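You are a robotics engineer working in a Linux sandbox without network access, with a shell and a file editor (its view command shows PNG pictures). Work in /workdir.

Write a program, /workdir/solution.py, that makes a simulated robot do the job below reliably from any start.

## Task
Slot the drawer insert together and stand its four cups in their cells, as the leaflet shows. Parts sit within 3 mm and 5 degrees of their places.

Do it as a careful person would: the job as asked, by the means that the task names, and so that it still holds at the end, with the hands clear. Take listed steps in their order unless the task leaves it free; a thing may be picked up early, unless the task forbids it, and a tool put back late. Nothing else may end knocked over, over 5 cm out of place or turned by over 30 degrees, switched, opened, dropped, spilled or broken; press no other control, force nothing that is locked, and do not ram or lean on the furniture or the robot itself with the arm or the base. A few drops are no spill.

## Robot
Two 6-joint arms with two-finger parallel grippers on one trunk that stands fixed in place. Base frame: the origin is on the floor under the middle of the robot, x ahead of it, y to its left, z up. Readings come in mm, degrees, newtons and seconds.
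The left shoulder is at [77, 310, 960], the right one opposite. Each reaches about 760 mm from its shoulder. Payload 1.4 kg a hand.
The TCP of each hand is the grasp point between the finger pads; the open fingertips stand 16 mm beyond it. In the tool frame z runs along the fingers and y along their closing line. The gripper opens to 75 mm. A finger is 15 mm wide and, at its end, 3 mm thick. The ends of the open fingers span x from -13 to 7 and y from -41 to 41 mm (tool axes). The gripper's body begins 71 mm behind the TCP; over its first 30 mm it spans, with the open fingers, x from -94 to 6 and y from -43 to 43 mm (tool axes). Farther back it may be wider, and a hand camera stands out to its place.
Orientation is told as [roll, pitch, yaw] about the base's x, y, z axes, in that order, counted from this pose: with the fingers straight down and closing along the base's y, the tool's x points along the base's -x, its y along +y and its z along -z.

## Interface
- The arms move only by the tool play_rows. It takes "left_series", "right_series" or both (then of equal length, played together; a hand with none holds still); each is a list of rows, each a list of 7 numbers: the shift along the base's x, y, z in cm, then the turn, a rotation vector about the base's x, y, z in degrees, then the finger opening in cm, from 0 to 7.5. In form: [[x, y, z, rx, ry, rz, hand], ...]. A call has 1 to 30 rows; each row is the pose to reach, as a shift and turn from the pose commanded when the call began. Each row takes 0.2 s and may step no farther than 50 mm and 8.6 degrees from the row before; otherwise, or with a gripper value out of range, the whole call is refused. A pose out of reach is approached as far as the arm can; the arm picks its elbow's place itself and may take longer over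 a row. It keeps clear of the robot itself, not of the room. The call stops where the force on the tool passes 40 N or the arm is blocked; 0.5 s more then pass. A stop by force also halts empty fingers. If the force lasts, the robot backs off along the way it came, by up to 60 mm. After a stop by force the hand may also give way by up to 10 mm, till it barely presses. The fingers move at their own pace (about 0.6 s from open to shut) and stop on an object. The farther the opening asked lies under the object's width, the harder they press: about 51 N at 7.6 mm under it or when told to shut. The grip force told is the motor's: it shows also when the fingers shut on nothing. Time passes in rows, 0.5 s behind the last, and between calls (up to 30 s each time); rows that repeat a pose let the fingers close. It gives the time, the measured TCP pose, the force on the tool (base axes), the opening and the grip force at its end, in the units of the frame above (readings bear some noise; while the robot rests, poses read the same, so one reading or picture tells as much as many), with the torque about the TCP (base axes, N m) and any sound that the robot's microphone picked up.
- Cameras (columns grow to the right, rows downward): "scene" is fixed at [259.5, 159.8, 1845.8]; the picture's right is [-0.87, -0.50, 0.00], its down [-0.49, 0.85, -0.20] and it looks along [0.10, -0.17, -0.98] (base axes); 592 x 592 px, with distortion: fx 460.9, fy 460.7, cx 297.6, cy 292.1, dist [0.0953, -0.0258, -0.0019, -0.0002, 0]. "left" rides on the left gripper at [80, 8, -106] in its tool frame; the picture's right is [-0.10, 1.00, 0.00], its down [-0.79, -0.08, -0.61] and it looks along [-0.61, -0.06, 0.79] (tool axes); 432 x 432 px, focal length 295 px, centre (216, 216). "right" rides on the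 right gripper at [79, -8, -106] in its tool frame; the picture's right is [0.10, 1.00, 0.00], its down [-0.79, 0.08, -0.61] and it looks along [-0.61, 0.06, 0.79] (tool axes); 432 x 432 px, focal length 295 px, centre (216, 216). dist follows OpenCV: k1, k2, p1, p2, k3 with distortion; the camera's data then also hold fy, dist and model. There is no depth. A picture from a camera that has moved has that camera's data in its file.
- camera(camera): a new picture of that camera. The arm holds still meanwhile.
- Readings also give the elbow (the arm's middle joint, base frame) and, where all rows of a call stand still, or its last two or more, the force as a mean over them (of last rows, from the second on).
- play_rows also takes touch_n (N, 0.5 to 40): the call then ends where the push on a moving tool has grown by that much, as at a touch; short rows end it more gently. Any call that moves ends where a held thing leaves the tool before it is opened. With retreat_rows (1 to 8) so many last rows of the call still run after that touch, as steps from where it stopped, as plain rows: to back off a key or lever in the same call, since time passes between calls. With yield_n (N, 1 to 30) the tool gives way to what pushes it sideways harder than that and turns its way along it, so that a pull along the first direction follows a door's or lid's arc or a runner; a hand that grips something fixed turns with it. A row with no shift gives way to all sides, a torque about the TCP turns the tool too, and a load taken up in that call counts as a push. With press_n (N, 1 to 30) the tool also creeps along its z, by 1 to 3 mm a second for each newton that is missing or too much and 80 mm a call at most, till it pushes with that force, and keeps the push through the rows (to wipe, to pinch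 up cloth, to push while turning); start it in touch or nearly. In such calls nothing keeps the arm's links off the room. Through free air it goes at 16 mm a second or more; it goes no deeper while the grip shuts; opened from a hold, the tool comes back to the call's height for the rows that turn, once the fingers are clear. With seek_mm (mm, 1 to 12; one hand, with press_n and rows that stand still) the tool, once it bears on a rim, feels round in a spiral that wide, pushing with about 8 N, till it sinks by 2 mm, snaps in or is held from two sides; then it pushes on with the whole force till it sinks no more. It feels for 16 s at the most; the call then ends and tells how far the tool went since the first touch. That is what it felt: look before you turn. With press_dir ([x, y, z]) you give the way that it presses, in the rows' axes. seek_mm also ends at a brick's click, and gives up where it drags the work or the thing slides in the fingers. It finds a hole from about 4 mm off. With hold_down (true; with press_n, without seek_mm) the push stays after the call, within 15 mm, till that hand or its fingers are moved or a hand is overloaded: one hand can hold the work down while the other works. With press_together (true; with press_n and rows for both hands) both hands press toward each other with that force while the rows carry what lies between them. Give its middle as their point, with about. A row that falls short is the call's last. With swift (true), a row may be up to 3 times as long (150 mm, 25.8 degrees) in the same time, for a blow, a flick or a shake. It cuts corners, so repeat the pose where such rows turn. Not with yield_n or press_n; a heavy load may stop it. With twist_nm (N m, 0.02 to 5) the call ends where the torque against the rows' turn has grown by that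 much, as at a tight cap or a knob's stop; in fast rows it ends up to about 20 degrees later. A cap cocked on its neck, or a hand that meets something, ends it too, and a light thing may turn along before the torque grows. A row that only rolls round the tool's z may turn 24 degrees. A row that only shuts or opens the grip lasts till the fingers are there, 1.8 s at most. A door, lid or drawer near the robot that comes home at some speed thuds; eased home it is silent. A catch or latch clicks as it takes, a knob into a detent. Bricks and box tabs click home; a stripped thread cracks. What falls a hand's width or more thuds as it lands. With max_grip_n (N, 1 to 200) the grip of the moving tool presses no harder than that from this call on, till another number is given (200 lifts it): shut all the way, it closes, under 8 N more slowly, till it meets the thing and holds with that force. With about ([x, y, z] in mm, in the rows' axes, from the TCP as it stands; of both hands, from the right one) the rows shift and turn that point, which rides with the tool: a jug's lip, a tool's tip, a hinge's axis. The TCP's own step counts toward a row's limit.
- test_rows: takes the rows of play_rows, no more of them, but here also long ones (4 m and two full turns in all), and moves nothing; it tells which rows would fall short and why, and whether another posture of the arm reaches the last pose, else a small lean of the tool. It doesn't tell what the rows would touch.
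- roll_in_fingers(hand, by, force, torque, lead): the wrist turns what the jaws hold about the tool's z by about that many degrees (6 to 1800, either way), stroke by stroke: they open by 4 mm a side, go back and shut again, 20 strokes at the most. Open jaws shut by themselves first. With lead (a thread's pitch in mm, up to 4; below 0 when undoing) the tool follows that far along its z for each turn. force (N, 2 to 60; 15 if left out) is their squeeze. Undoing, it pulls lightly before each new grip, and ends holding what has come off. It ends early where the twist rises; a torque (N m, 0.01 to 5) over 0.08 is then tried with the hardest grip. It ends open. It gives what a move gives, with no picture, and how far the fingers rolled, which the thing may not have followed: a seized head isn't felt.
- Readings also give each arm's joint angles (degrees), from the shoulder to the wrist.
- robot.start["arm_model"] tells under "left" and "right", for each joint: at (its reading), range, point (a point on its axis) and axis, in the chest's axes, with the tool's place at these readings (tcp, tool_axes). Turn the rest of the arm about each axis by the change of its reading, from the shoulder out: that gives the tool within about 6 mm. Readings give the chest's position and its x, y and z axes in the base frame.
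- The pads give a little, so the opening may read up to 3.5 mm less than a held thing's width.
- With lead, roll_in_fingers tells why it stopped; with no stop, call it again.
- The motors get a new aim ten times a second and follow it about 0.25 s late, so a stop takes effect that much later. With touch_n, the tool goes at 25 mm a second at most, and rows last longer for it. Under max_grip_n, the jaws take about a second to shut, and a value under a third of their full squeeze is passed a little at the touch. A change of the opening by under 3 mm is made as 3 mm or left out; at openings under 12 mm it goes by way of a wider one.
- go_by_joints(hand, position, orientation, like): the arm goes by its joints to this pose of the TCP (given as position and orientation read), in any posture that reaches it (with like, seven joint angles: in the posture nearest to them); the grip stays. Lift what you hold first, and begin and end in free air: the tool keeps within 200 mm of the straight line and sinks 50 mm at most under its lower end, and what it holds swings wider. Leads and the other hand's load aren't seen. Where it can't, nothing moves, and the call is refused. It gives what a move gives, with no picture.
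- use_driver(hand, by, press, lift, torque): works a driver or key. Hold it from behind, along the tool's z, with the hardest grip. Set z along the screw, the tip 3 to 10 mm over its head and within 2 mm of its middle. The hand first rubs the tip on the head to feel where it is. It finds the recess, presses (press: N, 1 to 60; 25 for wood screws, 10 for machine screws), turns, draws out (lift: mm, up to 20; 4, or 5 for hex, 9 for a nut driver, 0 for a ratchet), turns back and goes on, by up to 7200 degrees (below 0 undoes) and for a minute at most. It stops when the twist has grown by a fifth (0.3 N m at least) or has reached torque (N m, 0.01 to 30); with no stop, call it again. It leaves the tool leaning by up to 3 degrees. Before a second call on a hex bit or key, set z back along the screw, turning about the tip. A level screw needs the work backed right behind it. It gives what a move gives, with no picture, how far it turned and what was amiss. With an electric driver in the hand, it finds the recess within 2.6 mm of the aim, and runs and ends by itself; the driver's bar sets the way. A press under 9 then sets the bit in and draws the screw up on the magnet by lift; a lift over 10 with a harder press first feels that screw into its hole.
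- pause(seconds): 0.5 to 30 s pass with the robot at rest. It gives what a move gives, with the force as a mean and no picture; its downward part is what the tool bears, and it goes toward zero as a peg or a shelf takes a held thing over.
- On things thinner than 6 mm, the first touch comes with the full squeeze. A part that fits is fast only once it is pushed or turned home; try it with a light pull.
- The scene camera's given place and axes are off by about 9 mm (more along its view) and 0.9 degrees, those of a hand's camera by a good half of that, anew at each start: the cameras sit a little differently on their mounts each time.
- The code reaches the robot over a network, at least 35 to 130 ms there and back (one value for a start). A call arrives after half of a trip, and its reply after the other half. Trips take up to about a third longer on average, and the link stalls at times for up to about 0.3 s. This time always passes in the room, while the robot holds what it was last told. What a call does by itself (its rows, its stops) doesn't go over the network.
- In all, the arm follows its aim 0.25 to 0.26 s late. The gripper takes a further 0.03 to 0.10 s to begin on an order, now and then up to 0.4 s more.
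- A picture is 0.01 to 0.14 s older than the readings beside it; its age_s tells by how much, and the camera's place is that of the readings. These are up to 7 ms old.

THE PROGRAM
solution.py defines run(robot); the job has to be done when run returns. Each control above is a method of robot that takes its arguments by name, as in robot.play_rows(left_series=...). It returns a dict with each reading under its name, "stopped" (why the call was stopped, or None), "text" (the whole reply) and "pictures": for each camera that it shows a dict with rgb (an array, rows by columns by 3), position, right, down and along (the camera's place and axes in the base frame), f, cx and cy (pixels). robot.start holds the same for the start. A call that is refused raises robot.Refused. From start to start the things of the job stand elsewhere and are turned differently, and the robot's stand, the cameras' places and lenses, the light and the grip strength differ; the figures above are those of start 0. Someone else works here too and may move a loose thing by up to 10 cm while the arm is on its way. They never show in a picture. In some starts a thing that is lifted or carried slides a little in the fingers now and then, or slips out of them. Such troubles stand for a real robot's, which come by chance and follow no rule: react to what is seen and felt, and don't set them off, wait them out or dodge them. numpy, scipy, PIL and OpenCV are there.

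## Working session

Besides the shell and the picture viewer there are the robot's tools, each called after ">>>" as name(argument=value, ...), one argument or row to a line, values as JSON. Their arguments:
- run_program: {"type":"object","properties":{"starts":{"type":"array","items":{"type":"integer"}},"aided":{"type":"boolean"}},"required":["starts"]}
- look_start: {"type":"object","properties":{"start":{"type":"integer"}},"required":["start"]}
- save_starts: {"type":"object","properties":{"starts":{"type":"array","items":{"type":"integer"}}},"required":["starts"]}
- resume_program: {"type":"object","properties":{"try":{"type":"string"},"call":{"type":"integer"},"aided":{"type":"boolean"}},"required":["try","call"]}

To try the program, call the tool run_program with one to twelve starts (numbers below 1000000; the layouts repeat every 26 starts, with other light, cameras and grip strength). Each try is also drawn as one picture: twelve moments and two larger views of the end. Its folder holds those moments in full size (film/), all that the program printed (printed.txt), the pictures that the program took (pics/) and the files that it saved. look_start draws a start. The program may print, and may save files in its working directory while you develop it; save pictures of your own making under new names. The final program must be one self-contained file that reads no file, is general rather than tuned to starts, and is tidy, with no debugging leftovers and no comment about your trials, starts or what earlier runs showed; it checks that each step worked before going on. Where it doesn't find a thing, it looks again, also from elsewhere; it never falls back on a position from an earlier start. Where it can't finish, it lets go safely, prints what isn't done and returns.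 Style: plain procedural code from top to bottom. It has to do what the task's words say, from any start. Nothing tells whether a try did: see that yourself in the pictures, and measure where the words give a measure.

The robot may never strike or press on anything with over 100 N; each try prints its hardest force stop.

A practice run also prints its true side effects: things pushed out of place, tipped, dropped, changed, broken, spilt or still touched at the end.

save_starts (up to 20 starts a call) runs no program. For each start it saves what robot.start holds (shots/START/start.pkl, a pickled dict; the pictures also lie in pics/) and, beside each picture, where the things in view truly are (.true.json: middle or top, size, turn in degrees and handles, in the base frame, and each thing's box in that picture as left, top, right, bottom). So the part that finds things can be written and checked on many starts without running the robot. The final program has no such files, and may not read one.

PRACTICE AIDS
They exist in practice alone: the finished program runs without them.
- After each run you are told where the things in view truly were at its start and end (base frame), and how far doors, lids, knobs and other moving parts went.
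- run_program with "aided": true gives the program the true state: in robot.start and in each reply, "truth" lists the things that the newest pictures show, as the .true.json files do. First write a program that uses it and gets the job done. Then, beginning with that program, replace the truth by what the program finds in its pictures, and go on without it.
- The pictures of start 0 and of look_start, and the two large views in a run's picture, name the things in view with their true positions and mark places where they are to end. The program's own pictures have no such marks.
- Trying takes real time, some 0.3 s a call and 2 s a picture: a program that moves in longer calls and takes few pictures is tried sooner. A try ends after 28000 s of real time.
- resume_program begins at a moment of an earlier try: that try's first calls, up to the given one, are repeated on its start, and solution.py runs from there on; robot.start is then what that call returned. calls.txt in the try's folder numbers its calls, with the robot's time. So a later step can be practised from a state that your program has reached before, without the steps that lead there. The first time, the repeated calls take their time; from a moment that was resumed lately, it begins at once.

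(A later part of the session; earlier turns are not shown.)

View /workdir/pics/m0.png

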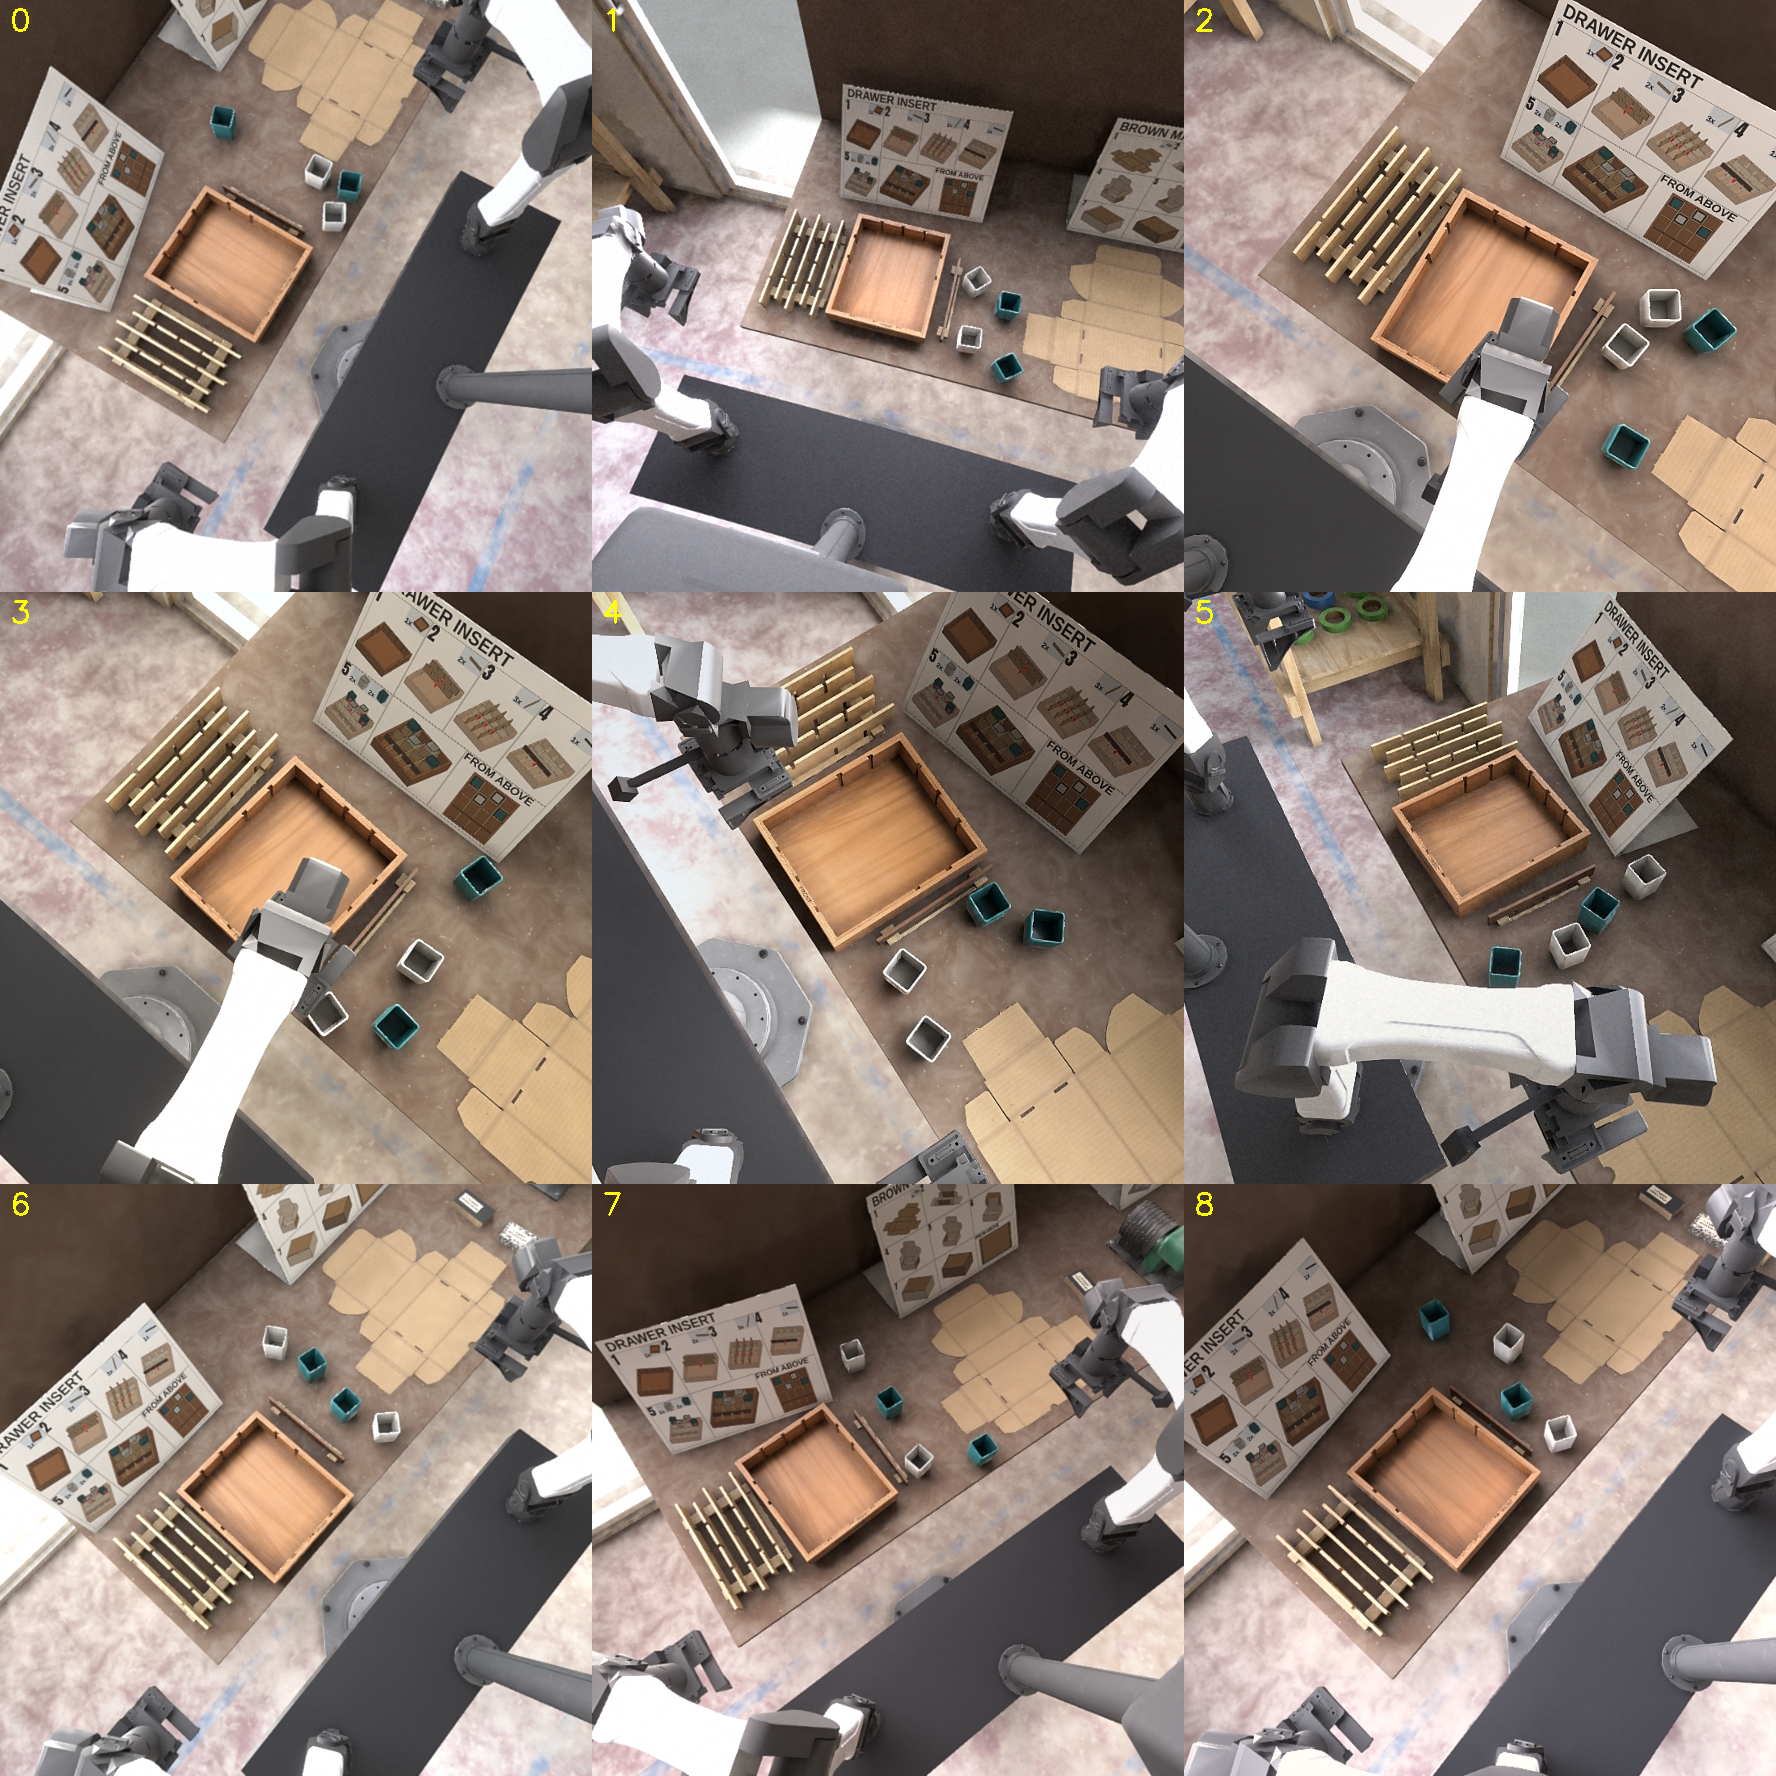

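```bash
cd /workdir; python3 - <<'E'
import pickle,numpy as np,cv2
d=pickle.load(open(f'shots/2/start.pkl','rb'))
im=d['pictures']['scene']['rgb']
src=np.float32([[372,-8],[625,128],[520,280],[314,157]])
dst=np.float32([[0,0],[1500,0],[1500,1000],[0,1000]])
H=cv2.getPerspectiveTransform(src,dst)
cv2.imwrite('pics/leaf.png',cv2.warpPerspective(im,H,(1500,1000),flags=cv2.INTER_CUBIC)[:,:,::-1])
E
```

```text
(no output)
```

View /workdir/pics/leaf.png

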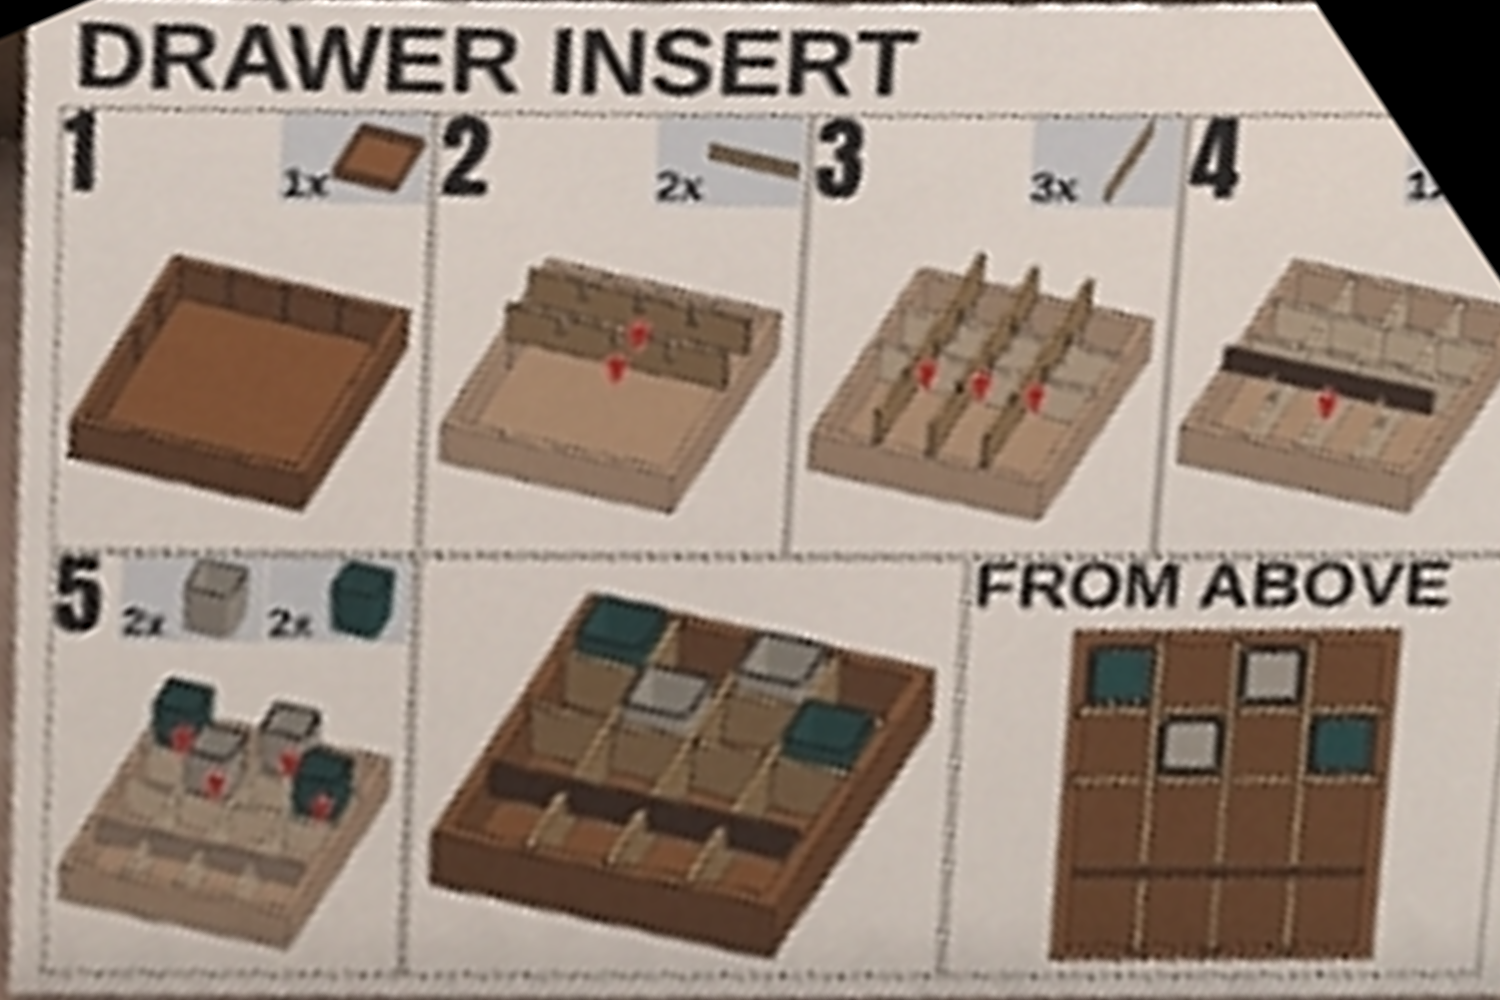

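View /workdir/pics/m1.png

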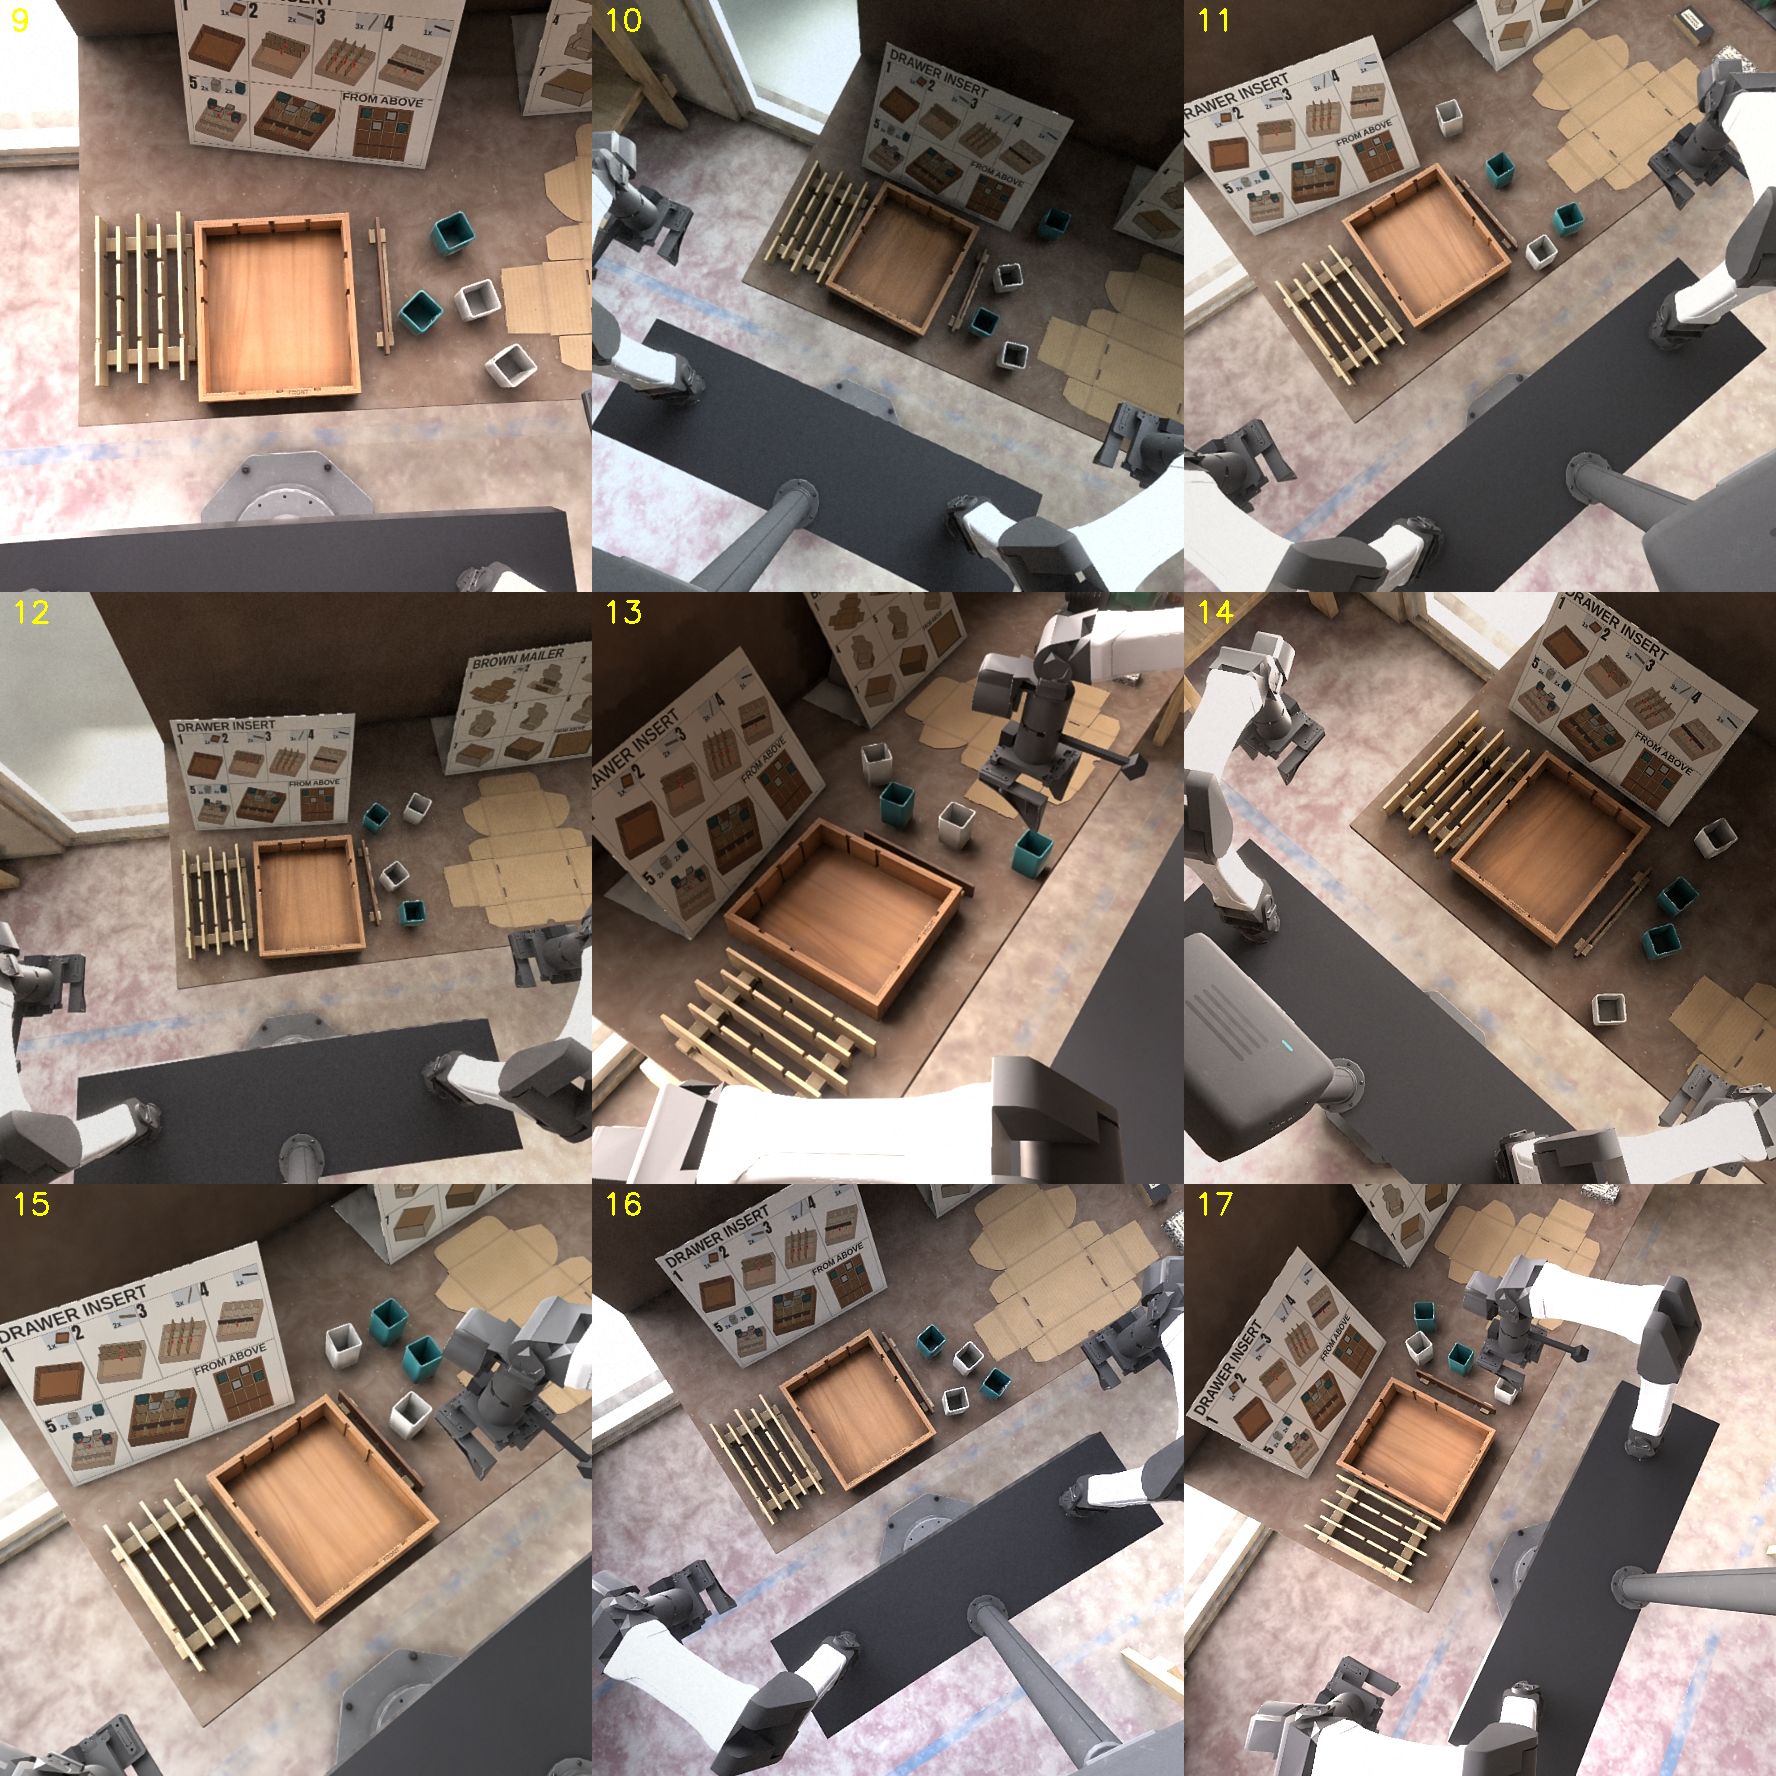

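```bash
mkdir -p /workdir/dev; cd /workdir/dev; cat > kin.py <<'E'
import numpy as np, pickle
from scipy.spatial.transform import Rotation as Rot
R0=np.diag([-1.,1,-1])
def ori(rpy): return Rot.from_euler('xyz',rpy,degrees=True).as_matrix()@R0
def fk(m,q):
    R=np.eye(3); t=np.zeros(3); pts=[]
    for i in range(7):
        a=np.array(m['axis'][i]); p=np.array(m['point'][i])
        pts.append(R@p+t)
        if np.linalg.norm(a)<.5: continue
        Ri=Rot.from_rotvec(a/np.linalg.norm(a)*np.radians(q[i]-m['at'][i])).as_matrix()
        t=R@(p-Ri@p)+t; R=R@Ri
    return R@np.array(m['tcp'])+t+[0,0,960], R@np.array(m['tool_axes']).T, np.array(pts)+[0,0,960]
if __name__=='__main__':
    np.set_printoptions(precision=2,suppress=True,linewidth=150)
    for s in [0,1,2,4,13]:
        d=pickle.load(open(f'../shots/{s}/start.pkl','rb'))
        for h in ['left','right']:
            m=d['arm_model'][h]
            p,R,pts=fk(m,[0,0,0,90,90,90,0])
            print(s,h,p,R.T.ravel()); 
            if s in(0,2): print(pts.ravel())
            print('   cam', (ori(d[h+'_orientation']).T@(d['pictures'][h]['position']-d[h+'_position'])), ori(d[h+'_orientation']).T@d['pictures'][h]['along'], d['pictures'][h]['f'],d['pictures'][h].get('dist'))
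E
python3 kin.py
```

```text
0 left [ 281.05  300.07 1043.74] [-1. -0. -0. -0.  1.  0.  0.  0. -1.]
[  60.    300.    919.1    80.02  299.94  960.     80.02  299.94  960.     79.99  299.93 1223.98  325.    299.96 1283.97  364.48  299.96 1210.02
  324.96  300.03 1174.74]
   cam [  79.39    7.64 -106.53] [-0.61 -0.06  0.79] 295.0 None
0 right [ 280.92 -299.98 1043.75] [-1. -0.  0. -0.  1. -0. -0. -0. -1.]
[  60.   -300.    919.1    80.   -300.    960.     80.   -300.    960.     80.01 -299.99 1224.03  325.01 -299.99 1284.04  364.47 -300.   1210.04
  324.98 -299.96 1174.73]
   cam [  79.49   -8.2  -106.86] [-0.61  0.06  0.79] 295.0 None
1 left [ 281.03  299.97 1043.7 ] [-1.  0. -0.  0.  1.  0.  0. -0. -1.]
   cam [  79.14    7.54 -106.9 ] [-0.61 -0.06  0.79] 295.0 None
1 right [ 281.01 -299.98 1043.69] [-1. -0. -0. -0.  1. -0.  0.  0. -1.]
   cam [  79.92   -7.28 -106.46] [-0.61  0.06  0.79] 295.0 None
2 left [ 281.03  299.97 1043.72] [-1.  0. -0.  0.  1. -0.  0. -0. -1.]
[  60.    300.    919.1    79.94  299.96  960.     79.94  299.96  960.     79.98  299.93 1224.03  325.01  299.99 1284.03  364.51  299.97 1209.99
  324.99  300.03 1174.72]
   cam [  79.72    7.95 -106.6 ] [-0.61 -0.06  0.79] 295.0 None
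2 right [ 280.99 -299.96 1043.69] [-1. -0.  0. -0.  1. -0. -0. -0. -1.]
[  60.   -300.    919.1    80.04 -299.93  960.     80.04 -299.93  960.     79.98 -299.98 1223.98  325.04 -300.   1284.03  364.52 -300.02 1210.01
  325.02 -299.94 1174.73]
   cam [  79.62   -8.49 -106.33] [-0.61  0.06  0.79] 295.0 None
4 left [ 281.03  300.06 1043.7 ] [-1. -0.  0. -0.  1.  0. -0.  0. -1.]
   cam [  79.74    7.93 -106.81] [-0.61 -0.06  0.79] 295.0 None
4 right [ 281.01 -300.01 1043.76] [-1.  0. -0.  0.  1.  0.  0.  0. -1.]
   cam [  79.52   -8.38 -106.44] [-0.61  0.06  0.79] 295.0 None
13 left [ 281.    299.98 1043.71] [-1.  0. -0.  0.  1. -0.  0.  0. -1.]
   cam [  79.46    8.04 -106.76] [-0.61 -0.06  0.79] 295.0 None
13 right [ 281.04 -300.01 1043.73] [-1. -0. -0. -0.  1. -0.  0. -0. -1.]
   cam [  79.04   -7.02 -106.93] [-0.61  0.06  0.79] 295.0 None
```

```bash
cd /workdir/dev; cat > base.py <<'E'
import numpy as np, cv2, pickle, time
from scipy.spatial.transform import Rotation as Rot
np.set_printoptions(precision=2,suppress=True,linewidth=170)
R0=np.diag([-1.,1,-1])
def ori(rpy): return Rot.from_euler('xyz',rpy,degrees=True).as_matrix()@R0
def rpy(R): return Rot.from_matrix(R@R0).as_euler('xyz',degrees=True)
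def rv(R): return Rot.from_matrix(R).as_rotvec(degrees=True)
def rm(v): return Rot.from_rotvec(v,degrees=True).as_matrix()
def tool(yaw,pitch=0,roll=0): return ori([roll,-pitch,yaw])
def ik(h,p,R):
    s=1 if h=='left' else -1
    W=np.asarray(p,float)-166.3*R[:,2]-44*R[:,0]
    d=W[:2]-[60,300*s]; phi=np.arctan2(d[1],d[0])
    e=np.array([np.cos(phi),np.sin(phi),0]); n=np.array([-e[1],e[0],0])
    z=R[:,2]; u=np.array([z@e,z[2]]); u/=np.linalg.norm(u)
    j4=np.array([np.linalg.norm(d)-20,W[2]-960])-74*u
    D=np.linalg.norm(j4)
    a5=np.cross(z,n); a5/=np.linalg.norm(a5)
    q6=np.degrees(np.arctan2(np.cross(a5,-R[:,0])@z,a5@-R[:,0]))
    c=np.clip((D*D-264**2-252.2**2)/(2*264*252.2),-1,1); el=np.arccos(c)
    q2=np.degrees(np.arctan2(j4[0],j4[1])-np.arctan2(252.2*np.sin(el),264+252.2*np.cos(el)))
    q3=np.degrees(el)+13.76
    q4=np.degrees(np.arctan2(u[0],u[1]))%360-q2-q3
    return D,np.array([np.degrees(phi)*-s,q2,q3,q4,90-np.degrees(np.arcsin(z@n)),q6])
class Bot:
    def __init__(s,robot):
        s.r=robot; s.last=robot.start; s.cmd={}; s.g={}; s.log=[]
        for h in('left','right'):
            s.cmd[h]=s.pose(h); s.g[h]=s.last[h+'_finger_gap']
    def pose(s,h): return np.array(s.last[h+'_position'],float),ori(s.last[h+'_orientation'])
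    def take(s,rep):
        s.last={**s.last,**rep}
    def move(s,h,p,R,g=None,step=40,astep=7,hold=0,**kw):
        p=np.asarray(p,float)
        while True:
            p0,Rc=s.cmd[h]; dp=p-p0; dr=rv(R@Rc.T)
            n=int(max(1,np.ceil(np.linalg.norm(dp)/step),np.ceil(np.linalg.norm(dr)/astep)))
            if g is not None: s.g[h]=g
            m=min(n,30-hold)
            rows=[[*(dp*k/n/10),*(dr*k/n),s.g[h]/10] for k in range(1,m+1)]
            rows+= [rows[-1]]*hold
            rep=s.r.play_rows(**{h+'_series':[[float(x) for x in r] for r in rows]},**kw)
            s.take(rep); s.cmd[h]=(p0+dp*m/n,rm(dr*m/n)@Rc)
            if rep['stopped']: print('STOPPED',rep['stopped']); s.cmd[h]=s.pose(h); return rep
            if m==n: return rep
    def show(s,h,tag=''):
        p,R=s.pose(h)
        print(tag,h,'t',s.last['time_s'],'p',p,'err',p-s.cmd[h][0],'rerr',rv(R@s.cmd[h][1].T),'F',s.last[h+'_ft_force'],'q',s.last[h+'_joint angles'],'gap',s.last[h+'_finger_gap'])
    def pic(s,c,tag=''):
        rep=s.r.camera(camera=c); s.take(rep)
        s.log.append(dict(tag=tag,cam=c,rep=rep))
        return rep['pictures'][c]
    def save(s): pickle.dump(s.log,open('log.pkl','wb'))
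E
cat > e1.py <<'E'
def run(robot):
    b=Bot(robot); h='left'
    rep=b.move(h,[400,250,940],tool(0,0)); print(rep['text']); print(rep.keys(), rep['pictures'].keys()); b.show(h)
    b.pic(h); print(b.last['text'])
    b.move(h,[480,245,850],tool(0,0)); b.show(h); b.pic(h)
    b.move(h,[400,100,920],tool(-20,0)); b.show(h); b.pic(h)
    b.move(h,[400,0,900],tool(0,0)); b.show(h); b.pic(h)
    b.move(h,[400,0,850],tool(0,0)); b.show(h); b.pic(h)
    b.move(h,[560,0,850],tool(-10,35)); b.show(h); b.pic(h)
    b.move(h,[520,40,860],tool(-70,35)); b.show(h); b.pic(h)
    b.pic('scene')
    b.move(h,[450,130,900],tool(-70,0)); b.show(h); b.pic(h)
    b.move(h,[480,330,900],tool(-80,10)); b.show(h); b.pic(h)
    b.move(h,[480,100,870],tool(0,20)); b.show(h)
    p,R=b.cmd[h]
    for ax in range(3):
        for d in [1,2,3,4,6,8,6,4,2,0,-2,-4,-6,-8,0]:
            q=p.copy(); q[ax]+=d
            b.move(h,q,R); b.show(h,f'{ax} {d}')
    b.save()
E
cat base.py e1.py > ../solution.py
```

```text
(no output)
```

>>> run_program(
  starts=[0],
  aided=true,
)

```text
start 0: the program ran to its end; ended at 56 s after 65 calls; force stops 0; side effects: none; picture: runs/004_start0/film.png
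truly, at the start (base frame, mm): insert frame middle [520.0, 0.0, 768.0], turned -91.0 degrees; short divider middle [525.0, 279.0, 765.0], turned 0.0 degrees; short divider middle [525.0, 211.0, 765.0], turned 0.0 degrees; long divider middle [525.0, 313.0, 765.0], turned 0.0 degrees; long divider middle [525.0, 245.0, 765.0], turned 0.0 degrees; long divider middle [525.0, 177.0, 765.0], turned 0.0 degrees; walnut rest bar middle [525.0, -160.0, 757.0], turned 0.0 degrees; teal insert cup middle [720.0, -299.0, 773.0], turned -161.0 degrees; white insert cup middle [365.0, -224.0, 773.0], turned 28.0 degrees; white insert cup middle [454.0, -305.0, 773.0], turned -87.0 degrees; teal insert cup middle [371.0, -310.0, 773.0], turned -159.0 degrees; brown mailer left front ear middle [397.0, -478.0, 741.0], turned to -0.0 degrees (shut 90.0, open 0.0); brown mailer front wall middle [396.0, -600.0, 741.0], turned to 0.0 degrees (shut 90.0, open 0.0); brown mailer left outer wall middle [490.0, -469.0, 741.0], turned to 0.0 degrees (shut 90.0, open 0.0); brown mailer left wall top middle [490.0, -433.0, 741.0], turned to 0.0 degrees (shut 90.0, open 0.0); brown mailer left inner wall middle [490.0, -398.0, 741.0], turned to 0.0 degrees (shut 90.0, open 0.0)
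truly, at the end (base frame, mm): insert frame middle [520.0, 0.0, 768.0], turned -91.0 degrees; short divider middle [525.0, 279.0, 765.0], turned 0.0 degrees; short divider middle [525.0, 211.0, 765.0], turned 0.0 degrees; long divider middle [525.0, 313.0, 765.0], turned 0.0 degrees; long divider middle [525.0, 245.0, 765.0], turned 0.0 degrees; long divider middle [525.0, 177.0, 765.0], turned 0.0 degrees; walnut rest bar middle [525.0, -160.0, 757.0], turned 0.0 degrees; teal insert cup middle [720.0, -299.0, 773.0], turned -161.0 degrees; white insert cup middle [365.0, -224.0, 773.0], turned 28.0 degrees; white insert cup middle [454.0, -305.0, 773.0], turned -87.0 degrees; teal insert cup middle [371.0, -310.0, 773.0], turned -159.0 degrees; brown mailer left front ear middle [397.0, -478.0, 741.0], turned to -0.0 degrees (shut 90.0, open 0.0); brown mailer front wall middle [396.0, -600.0, 741.0], turned to 0.0 degrees (shut 90.0, open 0.0); brown mailer left outer wall middle [490.0, -469.0, 741.0], turned to 0.0 degrees (shut 90.0, open 0.0); brown mailer left wall top middle [490.0, -433.0, 741.0], turned to 0.0 degrees (shut 90.0, open 0.0); brown mailer left inner wall middle [490.0, -398.0, 741.0], turned to 0.0 degrees (shut 90.0, open 0.0)
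truly, parts that move: brown mailer left front ear turns from 90 (shut) to 0 (open) degrees: -0 at the start, -0 to -0 on the way, -0 at the end; brown mailer front wall turns from 90 (shut) to 0 (open) degrees: 0 at the start, 0 to 0 on the way, 0 at the end; brown mailer left outer wall turns from 90 (shut) to 0 (open) degrees: 0 at the start, 0 to 0 on the way, 0 at the end; brown mailer left wall top turns from 90 (shut) to 0 (open) degrees: 0 at the start, 0 to 0 on the way, 0 at the end; brown mailer left inner wall turns from 90 (shut) to 0 (open) degrees: 0 at the start, 0 to 0 on the way, 0 at the end
t 44.0 p [480.3  97.1 870.4] err [ 0.3 -2.9  0.4] rerr [-0.56 -0.   -0.11] F [2.1, -0.6, -0.3] q [26.4, 38.1, 0.0, 78.5, 45.1, 98.3, 25.1] gap 75.0
2 1 left t 44.8 p [480.3  97.3 870.4] err [ 0.3 -2.7 -0.6] rerr [-0.56 -0.   -0.11] F [1.1, -1.7, 0.7] q [26.4, 38.1, 0.0, 78.5, 45.1, 98.3, 25.1] gap 75.0
2 2 left t 45.6 p [480.3  97.3 870.5] err [ 0.3 -2.7 -1.5] rerr [-0.56 -0.   -0.11] F [1.5, -1.9, -0.4] q [26.4, 38.0, 0.0, 78.5, 45.2, 98.3, 25.1] gap 75.0
2 3 left t 46.4 p [480.3  97.3 870.5] err [ 0.3 -2.7 -2.5] rerr [-0.56 -0.   -0.11] F [1.0, -0.5, -0.2] q [26.4, 38.0, 0.0, 78.5, 45.2, 98.3, 25.1] gap 75.0
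2 4 left t 47.2 p [480.3  97.4 870.6] err [ 0.3 -2.6 -3.4] rerr [-0.56 -0.   -0.11] F [0.9, -0.9, -0.8] q [26.4, 38.0, 0.0, 78.5, 45.2, 98.3, 25.1] gap 75.0
2 6 left t 48.0 p [479.3  97.8 870.6] err [-0.7 -2.2 -5.4] rerr [-0.38  0.2  -0.04] F [0.0, 0.3, -2.2] q [26.4, 38.0, 0.0, 78.5, 45.5, 98.3, 25.1] gap 75.0
2 8 left t 48.9 p [477.4  98.7 870.3] err [-2.6 -1.3 -7.7] rerr [-0.19  0.7  -0.07] F [-2.1, 1.1, -2.5] q [26.4, 38.0, 0.0, 78.5, 46.0, 98.3, 25.1] gap 75.0
2 6 left t 49.7 p [477.4  98.8 870.3] err [-2.6 -1.2 -5.7] rerr [-0.19  0.7  -0.07] F [-0.6, 0.1, -1.4] q [26.4, 38.0, 0.0, 78.5, 46.0, 98.3, 25.1] gap 75.0
2 4 left t 50.5 p [477.5  98.8 870.3] err [-2.5 -1.2 -3.7] rerr [-0.19  0.7  -0.07] F [-0.3, 0.1, 0.2] q [26.4, 38.0, 0.0, 78.5, 46.0, 98.3, 25.1] gap 75.0
2 2 left t 51.3 p [477.4  98.6 870.1] err [-2.6 -1.4 -1.9] rerr [-0.19  0.6  -0.07] F [-0.5, -0.6, -0.5] q [26.4, 38.0, 0.0, 78.5, 45.9, 98.3, 25.1] gap 75.0
2 0 left t 52.2 p [477.7  98.7 870.1] err [-2.3 -1.3  0.1] rerr [-0.19  0.6  -0.07] F [2.2, -0.4, 1.1] q [26.4, 38.0, 0.0, 78.5, 45.9, 98.3, 25.1] gap 75.0
2 -2 left t 53.0 p [478.8  98.3 870.3] err [-1.2 -1.7  2.3] rerr [-0.38  0.3  -0.04] F [2.5, -0.7, 1.8] q [26.4, 38.0, 0.0, 78.5, 45.6, 98.3, 25.1] gap 75.0
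2 -4 left t 53.8 p [480.   97.6 870. ] err [ 0.  -2.4  4. ] rerr [-0.47  0.1  -0.07] F [3.3, -1.8, 1.4] q [26.4, 38.1, 0.0, 78.6, 45.2, 98.3, 25.1] gap 75.0
2 -6 left t 54.6 p [480.1  97.5 869. ] err [ 0.1 -2.5  5. ] rerr [-0.47 -0.   -0.07] F [1.9, -2.0, 1.3] q [26.4, 38.1, 0.0, 78.8, 44.8, 98.3, 25.1] gap 75.0
2 -8 left t 55.5 p [480.8  96.9 868.5] err [ 0.8 -3.1  6.5] rerr [-0.66 -0.2  -0.04] F [1.8, -1.4, 1.3] q [26.4, 38.1, 0.0, 79.0, 44.4, 98.3, 25.1] gap 75.0
2 0 left t 56.3 p [480.8  96.7 868.8] err [ 0.8 -3.3 -1.2] rerr [-0.66 -0.3  -0.14] F [0.2, -0.2, -0.3] q [26.5, 38.0, 0.0, 79.0, 44.4, 98.3, 25.1] gap 75.0
```

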